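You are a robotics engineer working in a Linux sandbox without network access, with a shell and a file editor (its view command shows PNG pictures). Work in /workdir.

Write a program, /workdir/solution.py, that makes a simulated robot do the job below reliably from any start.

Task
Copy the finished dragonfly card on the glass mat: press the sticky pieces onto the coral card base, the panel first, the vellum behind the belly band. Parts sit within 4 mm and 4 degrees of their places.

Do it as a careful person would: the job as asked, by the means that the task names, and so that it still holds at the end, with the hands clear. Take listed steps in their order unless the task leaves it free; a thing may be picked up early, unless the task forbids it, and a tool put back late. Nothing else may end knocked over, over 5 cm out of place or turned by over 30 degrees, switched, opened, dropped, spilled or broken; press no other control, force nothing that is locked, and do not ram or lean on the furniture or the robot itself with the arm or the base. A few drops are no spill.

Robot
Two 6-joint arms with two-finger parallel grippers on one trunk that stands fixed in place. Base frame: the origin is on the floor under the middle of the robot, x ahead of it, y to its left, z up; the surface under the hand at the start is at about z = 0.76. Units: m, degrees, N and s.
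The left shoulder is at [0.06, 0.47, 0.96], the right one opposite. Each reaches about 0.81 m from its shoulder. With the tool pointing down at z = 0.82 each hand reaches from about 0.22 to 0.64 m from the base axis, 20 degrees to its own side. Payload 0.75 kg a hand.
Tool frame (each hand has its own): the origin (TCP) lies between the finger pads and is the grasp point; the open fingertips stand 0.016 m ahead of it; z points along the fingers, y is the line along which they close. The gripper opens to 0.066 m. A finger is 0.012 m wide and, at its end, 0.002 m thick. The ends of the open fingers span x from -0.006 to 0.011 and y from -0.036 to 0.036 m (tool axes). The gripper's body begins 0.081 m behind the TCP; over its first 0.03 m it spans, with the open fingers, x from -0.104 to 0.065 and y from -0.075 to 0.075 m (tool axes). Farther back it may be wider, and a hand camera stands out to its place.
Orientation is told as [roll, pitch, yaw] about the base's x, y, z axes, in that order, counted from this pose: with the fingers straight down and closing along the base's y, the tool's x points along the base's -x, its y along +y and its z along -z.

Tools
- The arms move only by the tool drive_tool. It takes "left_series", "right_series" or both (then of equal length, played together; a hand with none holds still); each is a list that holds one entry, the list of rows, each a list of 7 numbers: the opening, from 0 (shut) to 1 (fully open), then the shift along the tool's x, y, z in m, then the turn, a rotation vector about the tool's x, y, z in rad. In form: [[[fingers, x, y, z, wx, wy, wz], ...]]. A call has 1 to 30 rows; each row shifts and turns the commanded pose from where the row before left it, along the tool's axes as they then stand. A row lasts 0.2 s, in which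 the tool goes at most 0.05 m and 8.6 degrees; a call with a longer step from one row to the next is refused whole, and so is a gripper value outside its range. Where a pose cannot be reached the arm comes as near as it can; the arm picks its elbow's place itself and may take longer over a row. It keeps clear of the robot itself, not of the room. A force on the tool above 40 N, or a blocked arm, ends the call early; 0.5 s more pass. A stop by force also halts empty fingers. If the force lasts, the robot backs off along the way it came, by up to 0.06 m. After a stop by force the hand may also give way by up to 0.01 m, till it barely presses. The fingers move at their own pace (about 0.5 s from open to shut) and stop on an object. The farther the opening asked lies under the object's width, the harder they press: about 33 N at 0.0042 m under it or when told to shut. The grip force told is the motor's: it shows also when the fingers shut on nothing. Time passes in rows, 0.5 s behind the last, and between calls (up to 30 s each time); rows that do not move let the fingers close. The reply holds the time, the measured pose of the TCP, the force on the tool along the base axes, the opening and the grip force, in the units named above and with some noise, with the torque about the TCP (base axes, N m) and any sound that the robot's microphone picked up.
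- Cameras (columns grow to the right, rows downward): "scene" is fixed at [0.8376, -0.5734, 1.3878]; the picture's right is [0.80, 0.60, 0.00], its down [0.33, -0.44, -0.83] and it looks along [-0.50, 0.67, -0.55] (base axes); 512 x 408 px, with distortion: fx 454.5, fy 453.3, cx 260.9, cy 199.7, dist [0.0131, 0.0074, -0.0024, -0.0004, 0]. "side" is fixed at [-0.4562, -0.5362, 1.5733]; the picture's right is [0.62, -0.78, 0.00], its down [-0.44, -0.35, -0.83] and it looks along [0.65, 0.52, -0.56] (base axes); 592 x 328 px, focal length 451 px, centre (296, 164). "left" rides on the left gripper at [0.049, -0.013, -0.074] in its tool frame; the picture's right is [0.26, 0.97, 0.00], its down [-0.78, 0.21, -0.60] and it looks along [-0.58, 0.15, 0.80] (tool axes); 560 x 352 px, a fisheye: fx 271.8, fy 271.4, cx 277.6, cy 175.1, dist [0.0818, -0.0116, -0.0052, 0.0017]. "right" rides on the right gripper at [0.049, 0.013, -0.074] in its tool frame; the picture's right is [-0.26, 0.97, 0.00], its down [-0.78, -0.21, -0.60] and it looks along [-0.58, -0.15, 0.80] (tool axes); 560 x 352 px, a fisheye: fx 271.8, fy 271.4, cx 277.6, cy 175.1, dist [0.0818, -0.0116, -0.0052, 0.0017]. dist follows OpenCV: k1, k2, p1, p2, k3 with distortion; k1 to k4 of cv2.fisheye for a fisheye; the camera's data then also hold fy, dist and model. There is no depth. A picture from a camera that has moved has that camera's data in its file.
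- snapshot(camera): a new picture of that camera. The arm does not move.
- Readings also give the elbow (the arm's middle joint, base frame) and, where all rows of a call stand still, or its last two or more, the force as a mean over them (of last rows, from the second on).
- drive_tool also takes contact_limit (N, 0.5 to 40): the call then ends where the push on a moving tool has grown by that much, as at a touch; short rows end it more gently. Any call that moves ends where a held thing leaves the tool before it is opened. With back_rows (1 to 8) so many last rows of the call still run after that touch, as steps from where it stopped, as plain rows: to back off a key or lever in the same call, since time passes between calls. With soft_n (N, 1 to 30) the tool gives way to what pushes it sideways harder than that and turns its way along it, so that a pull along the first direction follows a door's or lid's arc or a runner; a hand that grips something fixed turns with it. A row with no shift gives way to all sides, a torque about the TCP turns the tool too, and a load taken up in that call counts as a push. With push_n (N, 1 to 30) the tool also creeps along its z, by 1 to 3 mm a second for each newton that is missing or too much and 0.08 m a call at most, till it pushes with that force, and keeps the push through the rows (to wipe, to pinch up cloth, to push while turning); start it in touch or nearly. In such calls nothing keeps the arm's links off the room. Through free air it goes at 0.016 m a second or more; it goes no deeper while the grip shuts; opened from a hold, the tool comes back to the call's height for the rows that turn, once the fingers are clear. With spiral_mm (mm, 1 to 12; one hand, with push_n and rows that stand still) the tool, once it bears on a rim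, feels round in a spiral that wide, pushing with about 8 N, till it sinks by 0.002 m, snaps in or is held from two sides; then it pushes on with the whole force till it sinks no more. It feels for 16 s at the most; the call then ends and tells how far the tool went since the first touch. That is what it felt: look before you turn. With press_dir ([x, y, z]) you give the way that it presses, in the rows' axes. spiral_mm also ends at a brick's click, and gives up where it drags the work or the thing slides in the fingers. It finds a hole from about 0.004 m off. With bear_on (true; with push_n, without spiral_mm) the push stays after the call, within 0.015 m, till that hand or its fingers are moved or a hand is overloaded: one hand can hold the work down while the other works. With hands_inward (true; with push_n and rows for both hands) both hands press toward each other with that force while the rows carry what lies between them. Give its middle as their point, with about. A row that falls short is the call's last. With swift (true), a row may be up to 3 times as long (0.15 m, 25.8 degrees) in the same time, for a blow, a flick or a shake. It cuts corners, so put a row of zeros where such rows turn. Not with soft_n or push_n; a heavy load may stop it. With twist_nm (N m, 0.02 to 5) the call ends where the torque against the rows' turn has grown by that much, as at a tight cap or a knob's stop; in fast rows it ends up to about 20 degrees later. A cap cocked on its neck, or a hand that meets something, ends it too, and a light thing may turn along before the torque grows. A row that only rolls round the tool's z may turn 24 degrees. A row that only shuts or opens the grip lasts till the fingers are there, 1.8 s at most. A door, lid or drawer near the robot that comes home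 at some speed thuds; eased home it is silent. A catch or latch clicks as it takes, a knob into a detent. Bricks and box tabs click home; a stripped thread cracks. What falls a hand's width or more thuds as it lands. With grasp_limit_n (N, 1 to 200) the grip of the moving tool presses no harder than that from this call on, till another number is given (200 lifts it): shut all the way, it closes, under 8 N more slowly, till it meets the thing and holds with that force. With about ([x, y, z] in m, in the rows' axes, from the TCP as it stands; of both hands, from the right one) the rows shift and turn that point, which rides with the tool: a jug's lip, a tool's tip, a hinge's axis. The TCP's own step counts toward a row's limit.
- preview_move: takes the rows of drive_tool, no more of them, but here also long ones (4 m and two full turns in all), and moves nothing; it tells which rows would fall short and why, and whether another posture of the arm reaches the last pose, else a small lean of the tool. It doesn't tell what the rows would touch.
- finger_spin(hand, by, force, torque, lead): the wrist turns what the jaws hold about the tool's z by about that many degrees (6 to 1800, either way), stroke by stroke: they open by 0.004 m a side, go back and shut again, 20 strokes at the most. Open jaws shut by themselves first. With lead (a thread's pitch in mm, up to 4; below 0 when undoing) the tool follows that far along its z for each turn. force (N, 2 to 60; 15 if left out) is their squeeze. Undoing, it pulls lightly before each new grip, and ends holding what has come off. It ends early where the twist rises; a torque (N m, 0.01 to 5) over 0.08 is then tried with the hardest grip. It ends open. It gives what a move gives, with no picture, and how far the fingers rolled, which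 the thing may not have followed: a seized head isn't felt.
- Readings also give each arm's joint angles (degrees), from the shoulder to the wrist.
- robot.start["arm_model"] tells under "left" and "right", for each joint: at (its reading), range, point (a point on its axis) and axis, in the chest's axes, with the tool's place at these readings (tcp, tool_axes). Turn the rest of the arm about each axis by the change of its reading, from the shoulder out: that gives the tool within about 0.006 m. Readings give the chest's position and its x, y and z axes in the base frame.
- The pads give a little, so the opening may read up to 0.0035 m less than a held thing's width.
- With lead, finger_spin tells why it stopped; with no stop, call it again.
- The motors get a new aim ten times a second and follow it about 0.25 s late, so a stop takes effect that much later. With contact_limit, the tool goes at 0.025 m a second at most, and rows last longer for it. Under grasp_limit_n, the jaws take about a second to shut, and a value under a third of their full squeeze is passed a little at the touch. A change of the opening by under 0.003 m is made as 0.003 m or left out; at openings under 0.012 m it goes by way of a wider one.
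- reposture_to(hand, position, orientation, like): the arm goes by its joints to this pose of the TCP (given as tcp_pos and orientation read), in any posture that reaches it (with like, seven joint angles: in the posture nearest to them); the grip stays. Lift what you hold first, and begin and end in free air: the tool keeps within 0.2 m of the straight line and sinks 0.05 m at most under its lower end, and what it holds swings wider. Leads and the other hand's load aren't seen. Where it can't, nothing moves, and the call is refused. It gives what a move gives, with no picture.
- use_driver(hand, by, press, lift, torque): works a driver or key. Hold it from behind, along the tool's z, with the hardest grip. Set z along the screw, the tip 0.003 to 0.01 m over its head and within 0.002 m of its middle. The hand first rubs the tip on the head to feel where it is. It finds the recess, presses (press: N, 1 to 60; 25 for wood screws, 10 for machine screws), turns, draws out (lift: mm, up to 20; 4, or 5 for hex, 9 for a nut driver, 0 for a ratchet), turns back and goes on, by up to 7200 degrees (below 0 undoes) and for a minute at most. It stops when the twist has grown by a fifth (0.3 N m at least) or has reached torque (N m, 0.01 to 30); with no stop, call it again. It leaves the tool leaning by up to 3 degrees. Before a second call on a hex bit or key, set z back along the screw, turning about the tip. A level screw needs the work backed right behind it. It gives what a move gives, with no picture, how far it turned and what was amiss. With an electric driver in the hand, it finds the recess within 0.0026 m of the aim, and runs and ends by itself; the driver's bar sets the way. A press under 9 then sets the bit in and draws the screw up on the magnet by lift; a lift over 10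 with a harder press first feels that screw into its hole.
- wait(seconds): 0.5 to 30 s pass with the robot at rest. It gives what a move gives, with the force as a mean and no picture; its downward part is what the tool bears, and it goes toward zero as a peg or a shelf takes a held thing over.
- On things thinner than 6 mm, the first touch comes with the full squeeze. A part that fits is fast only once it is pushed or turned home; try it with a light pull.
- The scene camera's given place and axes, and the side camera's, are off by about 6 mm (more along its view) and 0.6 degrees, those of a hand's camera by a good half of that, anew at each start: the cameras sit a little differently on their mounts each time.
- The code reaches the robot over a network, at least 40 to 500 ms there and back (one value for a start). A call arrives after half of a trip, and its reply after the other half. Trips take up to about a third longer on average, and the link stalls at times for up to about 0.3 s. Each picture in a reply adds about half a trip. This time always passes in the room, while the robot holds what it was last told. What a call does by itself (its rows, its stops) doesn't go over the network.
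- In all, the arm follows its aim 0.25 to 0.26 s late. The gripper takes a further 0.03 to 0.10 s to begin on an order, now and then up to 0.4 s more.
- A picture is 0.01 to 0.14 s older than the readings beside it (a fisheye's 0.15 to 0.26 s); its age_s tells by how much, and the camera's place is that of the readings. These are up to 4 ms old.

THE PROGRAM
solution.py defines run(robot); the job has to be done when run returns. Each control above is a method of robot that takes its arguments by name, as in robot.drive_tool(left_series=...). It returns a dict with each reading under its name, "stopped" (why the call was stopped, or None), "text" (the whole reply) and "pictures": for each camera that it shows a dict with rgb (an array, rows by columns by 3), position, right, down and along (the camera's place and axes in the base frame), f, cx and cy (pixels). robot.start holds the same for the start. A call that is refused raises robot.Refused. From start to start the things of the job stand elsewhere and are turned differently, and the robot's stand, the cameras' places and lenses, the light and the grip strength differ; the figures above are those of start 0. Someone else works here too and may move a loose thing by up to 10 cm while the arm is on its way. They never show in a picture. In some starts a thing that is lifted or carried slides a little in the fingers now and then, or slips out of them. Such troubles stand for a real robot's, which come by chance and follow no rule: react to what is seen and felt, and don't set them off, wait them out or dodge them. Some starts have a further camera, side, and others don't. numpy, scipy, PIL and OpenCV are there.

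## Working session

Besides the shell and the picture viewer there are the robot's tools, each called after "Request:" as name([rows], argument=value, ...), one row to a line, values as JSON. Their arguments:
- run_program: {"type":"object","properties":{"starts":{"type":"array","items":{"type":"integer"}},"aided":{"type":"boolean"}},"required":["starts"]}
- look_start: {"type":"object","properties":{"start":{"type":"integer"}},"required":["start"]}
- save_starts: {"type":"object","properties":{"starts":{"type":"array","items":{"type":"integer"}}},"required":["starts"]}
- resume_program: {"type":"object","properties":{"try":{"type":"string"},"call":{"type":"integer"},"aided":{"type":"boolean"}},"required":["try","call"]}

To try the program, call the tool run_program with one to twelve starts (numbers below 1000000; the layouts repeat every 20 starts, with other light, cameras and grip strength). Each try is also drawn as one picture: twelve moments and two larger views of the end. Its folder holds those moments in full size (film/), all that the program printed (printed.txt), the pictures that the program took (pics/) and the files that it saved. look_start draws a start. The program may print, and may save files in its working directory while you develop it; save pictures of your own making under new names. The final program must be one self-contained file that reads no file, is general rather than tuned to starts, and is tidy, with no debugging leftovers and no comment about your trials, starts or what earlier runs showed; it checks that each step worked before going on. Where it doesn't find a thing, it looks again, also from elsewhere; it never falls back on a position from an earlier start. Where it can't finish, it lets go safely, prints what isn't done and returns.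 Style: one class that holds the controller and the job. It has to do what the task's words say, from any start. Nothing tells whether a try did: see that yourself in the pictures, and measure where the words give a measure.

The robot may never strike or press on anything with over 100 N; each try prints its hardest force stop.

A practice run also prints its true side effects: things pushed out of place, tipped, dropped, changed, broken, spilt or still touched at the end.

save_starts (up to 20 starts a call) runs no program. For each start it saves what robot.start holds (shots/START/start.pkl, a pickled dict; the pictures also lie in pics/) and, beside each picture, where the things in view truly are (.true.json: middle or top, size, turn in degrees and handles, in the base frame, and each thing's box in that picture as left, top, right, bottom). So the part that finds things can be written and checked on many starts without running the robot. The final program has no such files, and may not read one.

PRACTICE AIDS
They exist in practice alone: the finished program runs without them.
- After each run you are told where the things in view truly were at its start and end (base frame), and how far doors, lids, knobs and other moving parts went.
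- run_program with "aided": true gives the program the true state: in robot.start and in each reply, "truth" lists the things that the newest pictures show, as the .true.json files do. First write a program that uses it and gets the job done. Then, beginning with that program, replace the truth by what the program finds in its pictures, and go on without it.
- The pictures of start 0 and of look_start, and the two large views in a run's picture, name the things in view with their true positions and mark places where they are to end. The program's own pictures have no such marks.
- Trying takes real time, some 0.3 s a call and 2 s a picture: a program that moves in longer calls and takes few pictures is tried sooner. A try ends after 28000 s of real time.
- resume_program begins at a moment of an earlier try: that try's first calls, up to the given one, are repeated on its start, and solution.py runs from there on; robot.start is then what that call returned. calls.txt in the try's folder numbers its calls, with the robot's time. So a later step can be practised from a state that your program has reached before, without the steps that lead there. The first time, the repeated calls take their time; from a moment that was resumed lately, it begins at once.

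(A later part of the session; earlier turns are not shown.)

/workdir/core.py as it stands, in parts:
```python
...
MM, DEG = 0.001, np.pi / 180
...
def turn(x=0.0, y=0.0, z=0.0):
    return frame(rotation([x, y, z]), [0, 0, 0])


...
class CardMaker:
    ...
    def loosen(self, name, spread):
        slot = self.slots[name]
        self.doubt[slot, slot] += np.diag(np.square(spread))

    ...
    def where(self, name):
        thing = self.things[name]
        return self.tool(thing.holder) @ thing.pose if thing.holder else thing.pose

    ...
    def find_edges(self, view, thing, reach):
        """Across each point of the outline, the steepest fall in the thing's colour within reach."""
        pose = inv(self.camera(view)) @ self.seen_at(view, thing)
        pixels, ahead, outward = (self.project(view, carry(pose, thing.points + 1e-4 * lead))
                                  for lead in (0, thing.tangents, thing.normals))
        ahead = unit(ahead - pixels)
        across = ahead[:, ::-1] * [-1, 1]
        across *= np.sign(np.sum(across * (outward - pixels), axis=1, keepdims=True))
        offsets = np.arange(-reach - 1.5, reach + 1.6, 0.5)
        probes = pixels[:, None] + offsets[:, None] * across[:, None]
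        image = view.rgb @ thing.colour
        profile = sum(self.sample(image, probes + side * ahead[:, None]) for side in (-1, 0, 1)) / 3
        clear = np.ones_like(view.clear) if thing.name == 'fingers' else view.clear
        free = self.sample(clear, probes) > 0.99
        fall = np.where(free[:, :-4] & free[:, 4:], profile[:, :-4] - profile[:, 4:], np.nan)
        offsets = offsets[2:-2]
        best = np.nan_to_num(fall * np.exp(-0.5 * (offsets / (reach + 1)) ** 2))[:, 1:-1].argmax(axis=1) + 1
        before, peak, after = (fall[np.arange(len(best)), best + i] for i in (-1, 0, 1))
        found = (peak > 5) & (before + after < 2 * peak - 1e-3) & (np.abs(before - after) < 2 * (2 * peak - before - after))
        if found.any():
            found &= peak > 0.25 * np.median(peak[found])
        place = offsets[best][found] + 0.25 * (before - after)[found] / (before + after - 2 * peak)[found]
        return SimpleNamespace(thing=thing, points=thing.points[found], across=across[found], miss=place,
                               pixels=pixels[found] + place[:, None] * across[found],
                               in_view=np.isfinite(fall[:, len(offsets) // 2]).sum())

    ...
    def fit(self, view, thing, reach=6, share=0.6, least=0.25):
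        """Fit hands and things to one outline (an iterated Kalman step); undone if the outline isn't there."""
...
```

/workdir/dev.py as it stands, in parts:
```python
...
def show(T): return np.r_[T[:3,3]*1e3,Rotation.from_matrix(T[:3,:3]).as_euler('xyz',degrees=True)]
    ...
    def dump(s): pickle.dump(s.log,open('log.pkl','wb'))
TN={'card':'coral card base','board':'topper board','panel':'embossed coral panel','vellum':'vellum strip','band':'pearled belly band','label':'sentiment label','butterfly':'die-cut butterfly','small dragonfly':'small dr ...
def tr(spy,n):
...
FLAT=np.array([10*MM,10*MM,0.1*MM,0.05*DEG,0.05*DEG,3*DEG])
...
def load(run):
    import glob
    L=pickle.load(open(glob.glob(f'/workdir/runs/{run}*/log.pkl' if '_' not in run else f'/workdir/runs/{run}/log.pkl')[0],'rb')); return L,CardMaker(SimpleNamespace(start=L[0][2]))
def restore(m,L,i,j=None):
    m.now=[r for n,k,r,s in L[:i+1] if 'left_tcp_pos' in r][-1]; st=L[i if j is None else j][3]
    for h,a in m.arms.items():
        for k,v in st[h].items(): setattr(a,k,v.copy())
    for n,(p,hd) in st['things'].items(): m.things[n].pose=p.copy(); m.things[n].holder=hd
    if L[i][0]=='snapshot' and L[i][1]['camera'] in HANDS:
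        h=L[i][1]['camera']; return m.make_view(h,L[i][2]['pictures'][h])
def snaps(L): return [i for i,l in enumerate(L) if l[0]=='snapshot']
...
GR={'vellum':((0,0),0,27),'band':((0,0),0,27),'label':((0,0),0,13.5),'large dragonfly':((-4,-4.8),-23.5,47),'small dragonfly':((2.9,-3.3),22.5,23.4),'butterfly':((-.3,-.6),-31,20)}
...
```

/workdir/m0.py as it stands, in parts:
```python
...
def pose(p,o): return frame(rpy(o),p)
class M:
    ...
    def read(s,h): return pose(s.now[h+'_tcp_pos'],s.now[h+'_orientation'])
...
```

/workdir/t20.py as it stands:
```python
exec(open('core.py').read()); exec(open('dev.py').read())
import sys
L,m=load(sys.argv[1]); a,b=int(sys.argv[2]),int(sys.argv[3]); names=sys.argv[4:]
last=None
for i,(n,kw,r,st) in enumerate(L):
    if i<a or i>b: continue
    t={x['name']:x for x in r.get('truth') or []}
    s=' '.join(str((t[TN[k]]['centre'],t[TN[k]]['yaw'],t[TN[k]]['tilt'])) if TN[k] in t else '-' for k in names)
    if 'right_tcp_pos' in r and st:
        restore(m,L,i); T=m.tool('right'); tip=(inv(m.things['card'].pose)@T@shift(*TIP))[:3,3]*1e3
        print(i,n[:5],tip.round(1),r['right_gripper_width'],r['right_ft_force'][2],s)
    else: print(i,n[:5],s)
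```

```bash
cd /workdir; for r in 021 022 023 024 025 026; do echo == $r; tail -n 22 runs/${r}_start0/solution.py | grep -n "for x\|x=\|depth" | cut -c1-170 | head -4; grep -v "^resumed" runs/${r}_start0/printed.txt | cut -c1-150 | head -32; done
```

```text
== 021
3:def fetch(m,n,depth,force,tip,yaw=None):
8:    grasp(m,n,op,depth,force,off,y if yaw is None else yaw,tip)
 touch [-0.06  0.82  0.64  0.36 -0.06  0.18] None
STOPPED 77 stopped in row 5 (right hand): the force on the tool passed its limit at 48 N (the readings are from after the stop); the commanded pose is
 push 20 [ 0.    5.76  1.88 -7.68  2.09  0.  ] moved [-0.39  0.43  0.56 -1.56 -3.17  2.11] [5.28, 13.39, 37.12]
pressed ([0.386, 0.099, 0.779], -90.0, 0, [0.778, 0.78]) ([0.385, 0.1, 0.777], -90.0, 0, [0.776, 0.778])
vellum hover True (139, 139, 148) [ 299.84 -128.62  781.99    0.     -0.01  -95.39]
 down [ 0.61  1.22  0.71 -0.08 -0.39  0.03]
 first 0.0268
 grip 0.0268 3.6
 lifted True (104, 105, 148) [ 301.87 -129.44  803.14   -3.85   -0.26  -95.35] 0.0268 ([0.298, -0.128, 0.803], -95.0, 7, [0.801, 0.806])
STOPPED 96 stopped in row 6 (right hand): the held thing left the tool; the commanded pose is now the measured one
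 over False (34, 37, 156) False (1, 53, 148)
 down [-0.7  -0.52  1.11  0.15  0.08 -0.06]
 laid False (13, 148, 148) [ 0.67  0.48  0.03 -0.01 -0.    0.45] ([0.309, -0.066, 0.794], -109.0, 4, [0.789, 0.799])
 touch [-0.24  1.36  0.41  0.23  0.07  0.26] None
 push 10 [ 0.    2.8   0.91 -2.93  1.12  0.  ] moved [ 0.06 -0.02 -0.58 -0.67 -1.43  1.07] [-3.27, -3.5, 20.72]
 PRESSED ([0.309, -0.066, 0.794], -109.0, 4, [0.789, 0.799])
label hover False (0, 113, 113) [ 403.98 -194.08  784.29    0.01    0.    -95.72]
 down [-0.15 -0.74 -1.17 -0.16  0.36 -0.2 ]
 first 0.0002
 grip 0.0002 0.1
 lifted False (6, 49, 113) [ 405.31 -195.51  809.32    0.11    0.02  -96.16] 0.0002 ([0.396, -0.153, 0.789], -109.0, 4, [0.786, 0.793])
 over True (52, 52, 156) False (0, 50, 113)
 down [-0.01 -0.24  2.15  0.14 -0.14 -0.09]
 laid False (0, 113, 113) [ 0.01 -0.03 -0.   -0.    0.   -0.02] ([0.396, -0.153, 0.789], -109.0, 4, [0.786, 0.793])
 touch [-0.38 -0.37 -0.82  0.04  0.06 -0.14] None
 push 10 [ 0.    2.86  0.92 -4.1   0.94  0.  ] moved [-0.52 -0.33 -1.12 -1.27 -1.89  1.33] [0.67, 4.87, 19.72]
 PRESSED 10 ([0.396, -0.153, 0.789], -108.0, 4, [0.786, 0.793]) ([0.385, 0.099, 0.777], -90.0, 0, [0.776, 0.778])
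label hover False (0, 113, 113) [437.    63.95 782.53   0.01   0.01 -90.3 ]
 down [-0.66 -0.34  0.39 -0.05 -0.02  0.15]
 first 0.0
 grip 0.0 0.2
 lifted False (0, 47, 113) [438.52  64.08 807.19   0.38   0.06 -90.37] 0.0 ([0.396, -0.153, 0.789], -108.0, 4, [0.786, 0.793])
== 022
3:    grasp(m,n,op,depth,force,off,y if yaw is None else yaw,tip)
12:        force,depth=4,.006
13:        m.set_grip(h,.045); G=lambda dz,x=.054:tipat(flat(m.where(n))@shift(x,0,dz))
15:        m.line(h,G(.012)); m.settle(h,G(.008)); m.line(h,G(-depth),4*MM); m.settle(h,G(-depth),tries=2); print(' down',mmdeg(m.gap(G(-depth),m.tool(h))))
fingers True (92, 102, 102)
board 0.32142800092697144 True (88, 89, 176) [ 364.72 -133.17  766.      0.      0.    -95.24]
TRY True (133, 134, 148)
 down [-0.14 -0.48 -0.08  0.08  0.    0.05]
   1.8 0.0268 ([0.297, -0.127, 0.783], -95.0, 0, [0.782, 0.783]) ([0.372, -0.134, 0.771], -95.0, 0, [0.76, 0.782])
   4.9 0.0268 ([0.297, -0.128, 0.784], -95.0, 2, [0.782, 0.786]) ([0.372, -0.134, 0.771], -95.0, 0, [0.76, 0.782])
   6.0 0.0268 ([0.297, -0.128, 0.784], -95.0, 0, [0.782, 0.786]) ([0.372, -0.134, 0.771], -95.0, 0, [0.76, 0.782])
   9.3 0.0268 ([0.297, -0.127, 0.785], -95.0, 0, [0.782, 0.789]) ([0.372, -0.134, 0.771], -95.0, 0, [0.76, 0.782])
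STOPPED 26 stopped in row 3 (right hand): the held thing left the tool; the commanded pose is now the measured one
   14.0 0.0061 ([0.297, -0.128, 0.782], -95.0, 0, [0.782, 0.783]) ([0.372, -0.134, 0.771], -95.0, 0, [0.76, 0.782])
== 023
5:    grasp(m,n,op,depth,force,off,y if yaw is None else yaw,tip,under=.003); print(' board',tr(m.robot,'board'))
 touch [-0.23  0.87  0.96  0.16 -0.03  0.09] None
 push 14 [ 0.    4.03  1.32 -5.35  1.47  0.  ] moved [-0.16  0.27 -0.4  -1.35 -2.61  1.59] [4.16, 9.74, 28.41]
pressed ([0.386, 0.098, 0.779], -90.0, 0, [0.778, 0.78]) ([0.385, 0.099, 0.777], -90.0, 0, [0.776, 0.778])
vellum hover True (138, 138, 148) [ 300.08 -128.38  781.99    0.     -0.01  -95.35]
 down [ 1.32 -0.48 -0.68  0.02 -0.12 -0.2 ]
 grip 0.0268 3.7 [ 0.96  0.35  1.23  0.33 -0.35 -0.01]
STOPPED 90 stopped in row 5 (right hand): the held thing left the tool; the commanded pose is now the measured one
 lifted False (33, 66, 148) [ 302.72 -127.41  804.19    0.39    0.3   -95.55] 0.0 ([0.298, -0.128, 0.782], -95.0, 0, [0.782, 0.783])
 board ([0.373, -0.134, 0.771], -95.0, 0, [0.76, 0.782])
label hover True (113, 113, 113) [ 405.06 -193.55  784.28    0.     -0.    -95.23]
 down [ 0.06  0.09 -0.79 -0.03 -0.04 -0.04]
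 grip 0.0127 6.6 [ 0.2   0.37  0.48  0.16 -0.26  0.11]
 lifted False (38, 73, 113) [ 405.95 -193.77  808.7     0.33   -0.03  -95.61] 0.0127 ([0.404, -0.192, 0.809], -96.0, 1, [0.807, 0.81])
 board ([0.373, -0.135, 0.771], -95.0, 0, [0.76, 0.782])
 over True (59, 59, 156) True (67, 72, 113)
 down [-1.2  -1.73 -2.58 -0.33  0.05  0.21]
 laid True (113, 113, 113) [ 1.84 -1.31  0.05 -0.    0.    0.23] ([0.432, 0.063, 0.781], -90.0, 0, [0.78, 0.782])
 touch [ 1.3  -0.05  0.33  0.1  -0.11 -0.25] None
 push 8 [ 0.    2.28  0.74 -3.28  0.74  0.  ] moved [-0.12  0.01 -0.3  -0.89 -1.44  1.01] [0.72, 2.69, 19.0]
 PRESSED 8 ([0.432, 0.063, 0.781], -90.0, 0, [0.78, 0.782]) ([0.385, 0.099, 0.777], -90.0, 0, [0.776, 0.778])
label hover True (113, 113, 113) [434.46  61.59 782.67  -0.    -0.   -89.92]
 down [-0.52 -0.07 -0.09 -0.08  0.06  0.07]
 grip 0.0131 4.0 [-0.65  1.28 -0.32  0.08 -0.01  0.09]
 lifted True (50, 71, 113) [434.39  62.94 809.09   0.11   1.09 -89.83] 0.0131 ([0.432, 0.065, 0.808], -90.0, 1, [0.806, 0.809])
([0.386, 0.099, 0.777], -90.0, 0, [0.776, 0.778])
 over True (58, 58, 156) True (69, 72, 113)
 down [ 0.   -0.58 -0.17 -0.03  0.12 -0.1 ]
 laid True (113, 113, 113) [ 0.43 -0.54  0.14  0.   -0.    0.08] ([0.434, 0.065, 0.781], -90.0, 0, [0.78, 0.782])
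 touch [-0.19 -0.23 -0.02  0.01  0.1   0.12] None
 push 14 [ 0.    3.99  1.29 -5.8   1.29  0.  ] moved [-0.64 -0.78 -0.7  -1.98 -2.56  1.76] [5.84, 10.64, 27.85]
 PRESSED 14 ([0.431, 0.061, 0.781], -90.0, 0, [0.78, 0.782]) ([0.385, 0.099, 0.777], -90.0, 0, [0.776, 0.778])
label hover True (85, 113, 113) [435.3   63.24 782.73  -0.    -0.   -89.98]
== 024
12:        force,depth=5,.010
13:        G=lambda dz,x=.047:tipat(flat(m.where(n))@shift(x,0,dz))
15:        m.line(h,G(.012)); m.settle(h,G(.008)); m.line(h,G(-depth),4*MM); m.settle(h,G(-depth),tries=2); print(' down',mmdeg(m.gap(G(-depth),m.tool(h))))
18:            if dz: m.line(h,G(dz*MM-depth,.047-dz**2/200*MM),2*MM,free=False)
label hover True (113, 113, 113) [ 405.18 -193.28  784.35    0.     -0.    -95.28]
 down [ 1.25  0.29 -0.33  0.11 -0.09 -0.01]
 grip 0.0127 6.9 [ 1.99  0.47  0.52  0.11 -0.42 -0.01]
 lifted False (37, 72, 113) [ 406.08 -193.66  808.28    0.43    0.05  -95.33] 0.0127 ([0.404, -0.192, 0.807], -95.0, 0, [0.806, 0.809])
 board ([0.372, -0.134, 0.771], -95.0, 0, [0.76, 0.782])
 over True (55, 61, 156) False (10, 84, 113)
 down [ 0.03 -0.25  2.45 -0.11  0.02  0.11]
 laid True (113, 113, 113) [ 0.43  2.29  0.23 -0.   -0.   -0.01] ([0.436, 0.065, 0.781], -90.0, 0, [0.78, 0.782])
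0 1 1.6 [-3.2   0.26  0.03 -0.36] -5.6 0.0127
0 2 2.2 [-3.28  0.35  0.28 -0.36] -5.2 0.0127
0 3 2.7 [-3.36  0.34  0.2  -0.26] -5.0 0.0127
0 4 3.2 [-3.43  0.36  0.27 -0.23] -6.1 0.0127
0 5 4.0 [-3.47  0.35  0.26 -0.14] -5.9 0.0127
0 6 4.5 [-3.54  0.41  0.35 -0.24] -5.5 0.0127
0 7 5.1 [-3.61  0.41  0.29 -0.17] -6.8 0.0127
0 8 7.3 [-3.51  0.4   0.22 -0.3 ] -6.5 0.0127
0 9 8.5 [-3.5   0.36  0.19 -0.16] -6.0 0.0127
0 10 9.8 [-3.47  0.3   0.19 -0.05] -6.9 0.0127
[ 0.   -0.29 -0.09  0.41 -0.1  -0.  ]
 over True (59, 59, 156) True (58, 72, 113)
 down [ 0.05 -1.16 -0.34 -0.19  0.35 -0.03]
 laid True (113, 113, 113) [ 0.95 -0.26  0.2  -0.    0.    0.08] ([0.434, 0.065, 0.781], -90.0, 0, [0.78, 0.782])
 touch [ 0.74  0.27  0.42 -0.02 -0.25 -0.14] None
 push 10 [ 0.    2.86  0.92 -4.05  0.96  0.  ] moved [-0.28 -0.93 -0.55 -1.01 -1.45  1.04] [4.23, 8.2, 23.14]
10 1 2.1 [-3.28 -0.22  0.35  0.15] -5.7 0.0127
10 2 -0.1 [-0.82 -0.09  0.38  0.07] 3.6 0.0127
10 3 1.8 [-3.73  0.19  0.16 -0.24] -5.5 0.0127
10 4 2.1 [-3.67  0.52  0.32  0.11] -6.5 0.0127
10 5 5.1 [-3.73  0.37  0.21 -0.45] -5.4 0.0127
10 6 6.1 [-3.6   0.73  0.37 -0.37] -5.5 0.0127
10 7 5.8 [-3.71  0.66  0.29 -0.33] -6.2 0.0127
10 8 7.5 [-3.49  0.33  0.23 -0.24] -5.5 0.0127
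== 025
13:        for x,steps in ((0,((0,5),(0,10),(0,15),(3,15),(6,15),(10,15))),(.015,((3,0),(6,0),(10,0),(15,0),(25,0)))):
14:            depth=.007; G=lambda dz,r=0:tipat(flat(m.where(n))@shift(x,.0055,dz)@turn(x=-r*DEG)@shift(0,-.0055,-depth))
before [True, True] ([0.385, 0.1, 0.777], -90.0) [(([0.386, 0.099, 0.779], -90.0), array([ 4.49, -2.59,  0.  ]))]
card pushed? [True, True] ([0.385, 0.1, 0.777], -90.0) [(([0.386, 0.099, 0.779], -90.0), array([ 4.9 , -2.41, -0.01]))]
[-0.15 -0.09 -0.12  0.04 -0.14 -0.13]
[ 1.92 -3.21  0.29  0.06 -0.07 -0.26] [ 0.5   0.17 -1.57 -0.01  0.46  0.34]
panel pushed [True, True] ([0.385, 0.101, 0.777], -90.0) [(([0.386, 0.1, 0.779], -90.0), array([ 5.  , -2.65, -0.03]))]
label hover True (113, 113, 113) [ 405.55 -193.37  784.44    0.     -0.    -95.41]
 down [ 0.62  0.99  1.14  0.12 -0.27 -0.16]
 grip 0.0127 6.8 [-0.63  1.73  1.7   0.1  -0.14  0.06]
 lifted False (39, 70, 113) [ 407.57 -192.4   810.92    0.43    0.11  -95.7 ] 0.0127 ([0.403, -0.19, 0.81], -95.0, 0, [0.809, 0.812])
 board ([0.371, -0.134, 0.771], -95.0, 0, [0.76, 0.782])
 over True (61, 61, 156) True (69, 71, 113)
 down [-0.45 -0.   -0.81 -0.16  0.   -0.01]
 laid True (113, 113, 113) [ 0.28 -0.78  0.48 -0.01 -0.    0.08] ([0.433, 0.066, 0.781], -90.0, 0, [0.78, 0.782])
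 touch [ 0.91  1.15  0.51  0.3  -0.15  0.04] None
 push 10 [ 0.    2.87  0.93 -4.11  0.96  0.  ] moved [ 0.07 -0.03 -0.51 -1.28 -1.8   1.12] [-3.18, 1.35, 22.17]
pressed [True, False, True] ([0.385, 0.1, 0.777], -90.0) [(([0.386, 0.099, 0.779], -90.0), array([ 4.69, -2.29,  0.05])), (([0.433, 0.066, 0.781], -90
[ 1.73  0.28  0.48  0.46 -0.4  -0.16]
label pushed [True, False, False] ([0.385, 0.1, 0.777], -90.0) [(([0.386, 0.099, 0.779], -90.0), array([ 4.76, -2.47,  0.14])), (([0.44, 0.065, 0.781]
TRY 0 True (136, 137, 148)
   0 5 -0.8 0.0268 ([0.297, -0.127, 0.782], -95.0, 0, [0.782, 0.783]) (0, [0.76, 0.782])
   0 10 -1.1 0.0266 ([0.297, -0.127, 0.782], -95.0, 0, [0.781, 0.783]) (0, [0.76, 0.782])
   0 15 -0.2 0.026 ([0.297, -0.127, 0.782], -95.0, 0, [0.781, 0.783]) (0, [0.76, 0.782])
   3 15 1.3 0.0262 ([0.296, -0.129, 0.784], -95.0, 0, [0.783, 0.784]) (0, [0.76, 0.784])
   6 15 4.3 0.0262 ([0.297, -0.128, 0.787], -95.0, 1, [0.785, 0.788]) (1, [0.76, 0.787])
   10 15 7.8 0.0264 ([0.295, -0.129, 0.79], -95.0, 3, [0.789, 0.791]) (3, [0.76, 0.791])
TRY 0.015 True (119, 119, 148)
   3 0 0.9 0.0268 ([0.295, -0.129, 0.782], -95.0, 0, [0.781, 0.783]) (0, [0.76, 0.782])
   6 0 5.2 0.0268 ([0.296, -0.13, 0.784], -95.0, 1, [0.779, 0.789]) (0, [0.76, 0.782])
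   10 0 10.7 0.0268 ([0.298, -0.128, 0.784], -95.0, 1, [0.775, 0.793]) (0, [0.76, 0.782])
   15 0 15.2 0.0268 ([0.297, -0.131, 0.786], -95.0, 1, [0.775, 0.797]) (0, [0.76, 0.782])
   25 0 23.7 0.0268 ([0.295, -0.134, 0.792], -95.0, 1, [0.779, 0.806]) (0, [0.76, 0.782])
== 026
5:        for x in (.062,.058,.054):
11:        x=.014; depth=.007; G=lambda dz:tipat(flat(m.where(n))@shift(x,0,dz-depth))
14:        def look(tag): v=m.snap(h); keep(m,v,[],'v'+tag); print('  ',tag,round((m.tool(h)@shift(*TIP))[2,3]*1e3+depth*1e3,1),m.now[h+'_gripper_width'],tr(spy,n),tr(spy
17:        G=lambda dz:tipat(flat(m.where('card'))@shift(x,-.044,.002+dz-depth))
before ([0.386, 0.099, 0.779], -90.0, 0, [0.778, 0.78]) ([0.385, 0.1, 0.777], -90.0, 0, [0.776, 0.778])
0.062 [63.22  4.51  1.16] [-12.6, -16.4, 5.6] ([0.386, 0.1, 0.779], -90.0, 0, [0.777, 0.78]) ([0.386, 0.101, 0.777], -90.0, 0, [0.776, 0.777])
0.058 [58.54  8.97  2.53] [-11.5, -15.4, 4.8] ([0.387, 0.101, 0.779], -90.0, 0, [0.777, 0.78]) ([0.386, 0.102, 0.777], -90.0, 0, [0.776, 0.777])
0.054 [53.92 12.01  2.98] [-10.3, -12.5, 3.4] ([0.387, 0.101, 0.779], -90.0, 0, [0.777, 0.78]) ([0.386, 0.102, 0.777], -90.0, 0, [0.776, 0.777])
TRY 0.014 True (117, 117, 148)
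   10 792.8 0.0268 ([0.297, -0.127, 0.788], -95.0, 31, [0.782, 0.795]) (0, [0.76, 0.782])
   25 807.5 0.0268 ([0.298, -0.129, 0.792], -95.0, 18, [0.775, 0.81]) (0, [0.76, 0.782])
   35 817.4 0.0268 ([0.297, -0.132, 0.798], -95.0, 18, [0.777, 0.82]) (0, [0.76, 0.782])
   45 827.0 0.0268 ([0.296, -0.133, 0.808], -95.0, 19, [0.786, 0.83]) (0, [0.76, 0.782])
   60 843.0 0.0268 ([0.295, -0.133, 0.824], -95.0, 19, [0.802, 0.845]) (0, [0.76, 0.782])
   d45 825.7 0.0268 ([0.341, 0.094, 0.806], -90.0, 19, [0.785, 0.828]) (0, [0.76, 0.782])
   d30 810.3 0.0268 ([0.341, 0.098, 0.796], -90.0, 19, [0.78, 0.813]) (0, [0.76, 0.782])
   d20 800.3 0.0268 ([0.341, 0.1, 0.791], -90.0, 19, [0.78, 0.803]) (0, [0.76, 0.782])
   d13 792.1 0.0268 ([0.342, 0.101, 0.787], -90.0, 19, [0.78, 0.795]) (0, [0.76, 0.782])
   d8 788.9 0.0268 ([0.341, 0.102, 0.786], -90.0, 19, [0.78, 0.791]) (0, [0.76, 0.782])
   end 813.9 0.0397 ([0.341, 0.101, 0.781], -90.0, 1, [0.78, 0.782]) (0, [0.76, 0.782])
```

```bash
cd /workdir; python t20.py 019 0 68 panel | cut -c1-20 >/dev/null; python - <<'E'
import pickle
L=pickle.load(open('/workdir/runs/019_start0/log.pkl','rb'))
for i,(n,kw,r,s) in enumerate(L[:60]):
    if 'left_series' in kw and ('grasp_limit_n' in kw or r['left_gripper_width']<.01): print(i,kw.get('grasp_limit_n'),r['left_gripper_width'],r['left_grasp_force'],end=' | ')
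E
cat > t24.py <<'E'
src=open('core.py').read(); dev=open('dev.py').read()
variants={'plain':"view.rgb @ thing.colour",
 'log':"np.log(view.rgb+12) @ thing.colour*130",
 'norm8':"(view.rgb @ thing.colour)*150/(cv2.GaussianBlur(view.rgb.max(axis=2)*view.clear,(0,0),8)/(cv2.GaussianBlur(view.clear,(0,0),8)+1e-3)+12)",
}
for name,ex in variants.items():
    exec(src.replace("        image = view.rgb @ thing.colour\n","        image = "+ex+"\n")); exec(dev)
    print(name)
    for run,lo in (('023',90),('024',0),('027',150),('028',192)):
        L,m0=load(run); out=[]
        for i in snaps(L):
            if i<lo or L[i][1]['camera']!='right' or not L[i][3]: continue
            held=[n for n,(p,hd) in L[i][3]['things'].items() if hd=='right' and n!='vellum']
            r=[l[2] for l in L[:i] if 'right_gripper_width' in l[2]][-1]
            if len(held)!=1 or not .01<r['right_gripper_width']<.05 or abs(r['right_gripper_width']*1e3-GR[held[0]][2])>2.5: continue
            n=held[0]; m=CardMaker(SimpleNamespace(start=L[0][2])); v=restore(m,L,i); m.doubt*=1e-3
            if n=='butterfly': m.things[n].pose=m.things[n].pose@turn(z=9*DEG)
            m.loosen(n,FLAT*[.2,.2,10,40,40,1]); ok=m.fit(v,m.things[n],6,share=.3)
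            t=[x for x in L[i][2]['truth'] if x['name']==TN[n]][0]; C=[x for x in L[0][2]['truth'] if x['name']==TN['card']][0]
            out.append('%s %d/%d %s'%(n[:3],*m.last[:2],(show(m.where(n))[[0,1,5]]-[t['centre'][0]*1e3,t['centre'][1]*1e3,t['yaw']]).round().astype(int).tolist()))
        print('  ',run,'; '.join(out[:9]))
E
python t24.py
```

```text
13 200 0.0238 0.0 | 25 5 0.0025 7.0 | 26 None 0.0017 4.7 | 27 15 0.0013 15.2 | 28 None 0.0013 15.0 | 29 None 0.0013 14.8 | 31 None 0.0013 15.1 | 32 None 0.0013 14.7 | 33 None 0.0013 14.6 | 34 None 0.0013 15.3 | 35 None 0.0013 15.4 | 36 None 0.0013 14.6 | 38 None 0.0013 15.0 | 39 None 0.0013 15.3 | 40 None 0.0013 15.1 | 41 None 0.0013 15.2 | 42 None 0.0013 15.5 | 43 None 0.0013 14.5 | 44 None 0.0013 15.5 | 45 200 0.0203 0.0 | plain
   023 lab 38/73 [2, -2, 0]; lab 68/72 [1, -2, 0]; lab 55/74 [2, -2, 0]; lab 70/72 [1, -1, 0]; lab 36/67 [4, 3, 0]
   024 lab 37/72 [4, -3, 0]; lab 58/73 [3, -2, 0]; lab 60/73 [3, -1, -1]; lab 56/69 [3, -1, 0]
   027 ban 110/110 [3, -3, -1]; ban 110/110 [3, -2, 0]; ban 108/110 [2, 0, 0]; ban 109/110 [3, -1, 0]; lab 39/76 [3, -2, -1]; lab 72/77 [2, -2, -1]; lab 40/67 [2, 2, 0]; lab 67/70 [2, -1, -1]
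   028 lab 38/72 [3, -2, 0]; lab 69/72 [3, -2, -1]; sma 70/112 [3, -2, -1]; sma 87/112 [3, -2, -1]; but 30/57 [3, -2, 1]; but 36/56 [3, 0, -1]
log
   023 lab 50/73 [2, -1, 0]; lab 59/71 [1, -2, 0]; lab 52/66 [3, -2, 1]; lab 65/72 [2, -1, 0]; lab 39/69 [4, 3, 1]
   024 lab 47/71 [4, -3, 0]; lab 53/69 [4, -2, 1]; lab 62/73 [3, -1, -1]; lab 51/67 [3, -1, 0]
   027 ban 111/111 [3, -3, -1]; ban 108/111 [3, -2, 0]; ban 102/110 [2, 0, -1]; ban 102/111 [3, -1, 0]; lab 46/74 [3, -2, -1]; lab 64/77 [2, -2, -1]; lab 37/68 [2, 5, 1]; lab 68/69 [2, -2, -1]
   028 lab 47/69 [3, -3, 0]; lab 65/71 [3, -2, -1]; sma 73/112 [3, -2, -1]; sma 88/113 [3, -2, -1]; but 35/56 [3, -2, 1]; but 40/56 [3, 0, -1]
norm8
   023 lab 67/75 [2, -2, 0]; lab 70/72 [1, -2, 0]; lab 52/71 [2, -2, 0]; lab 71/72 [1, -1, 0]; lab 39/67 [4, 3, 1]
   024 lab 63/73 [4, -2, -1]; lab 60/73 [3, -2, 0]; lab 69/72 [3, -1, -1]; lab 57/69 [3, -1, 0]
   027 ban 110/110 [3, -3, -1]; ban 110/110 [3, -2, 0]; ban 110/110 [2, 0, 0]; ban 109/110 [3, -1, 0]; lab 71/79 [3, -2, -1]; lab 76/76 [2, -2, -1]; lab 36/68 [2, 4, 0]; lab 66/69 [2, -1, -1]
   028 lab 64/75 [2, -2, -1]; lab 69/72 [3, -2, -1]; sma 73/112 [3, -2, -1]; sma 87/112 [3, -2, -1]; but 32/56 [3, -2, 1]; but 41/56 [3, 0, -1]
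```

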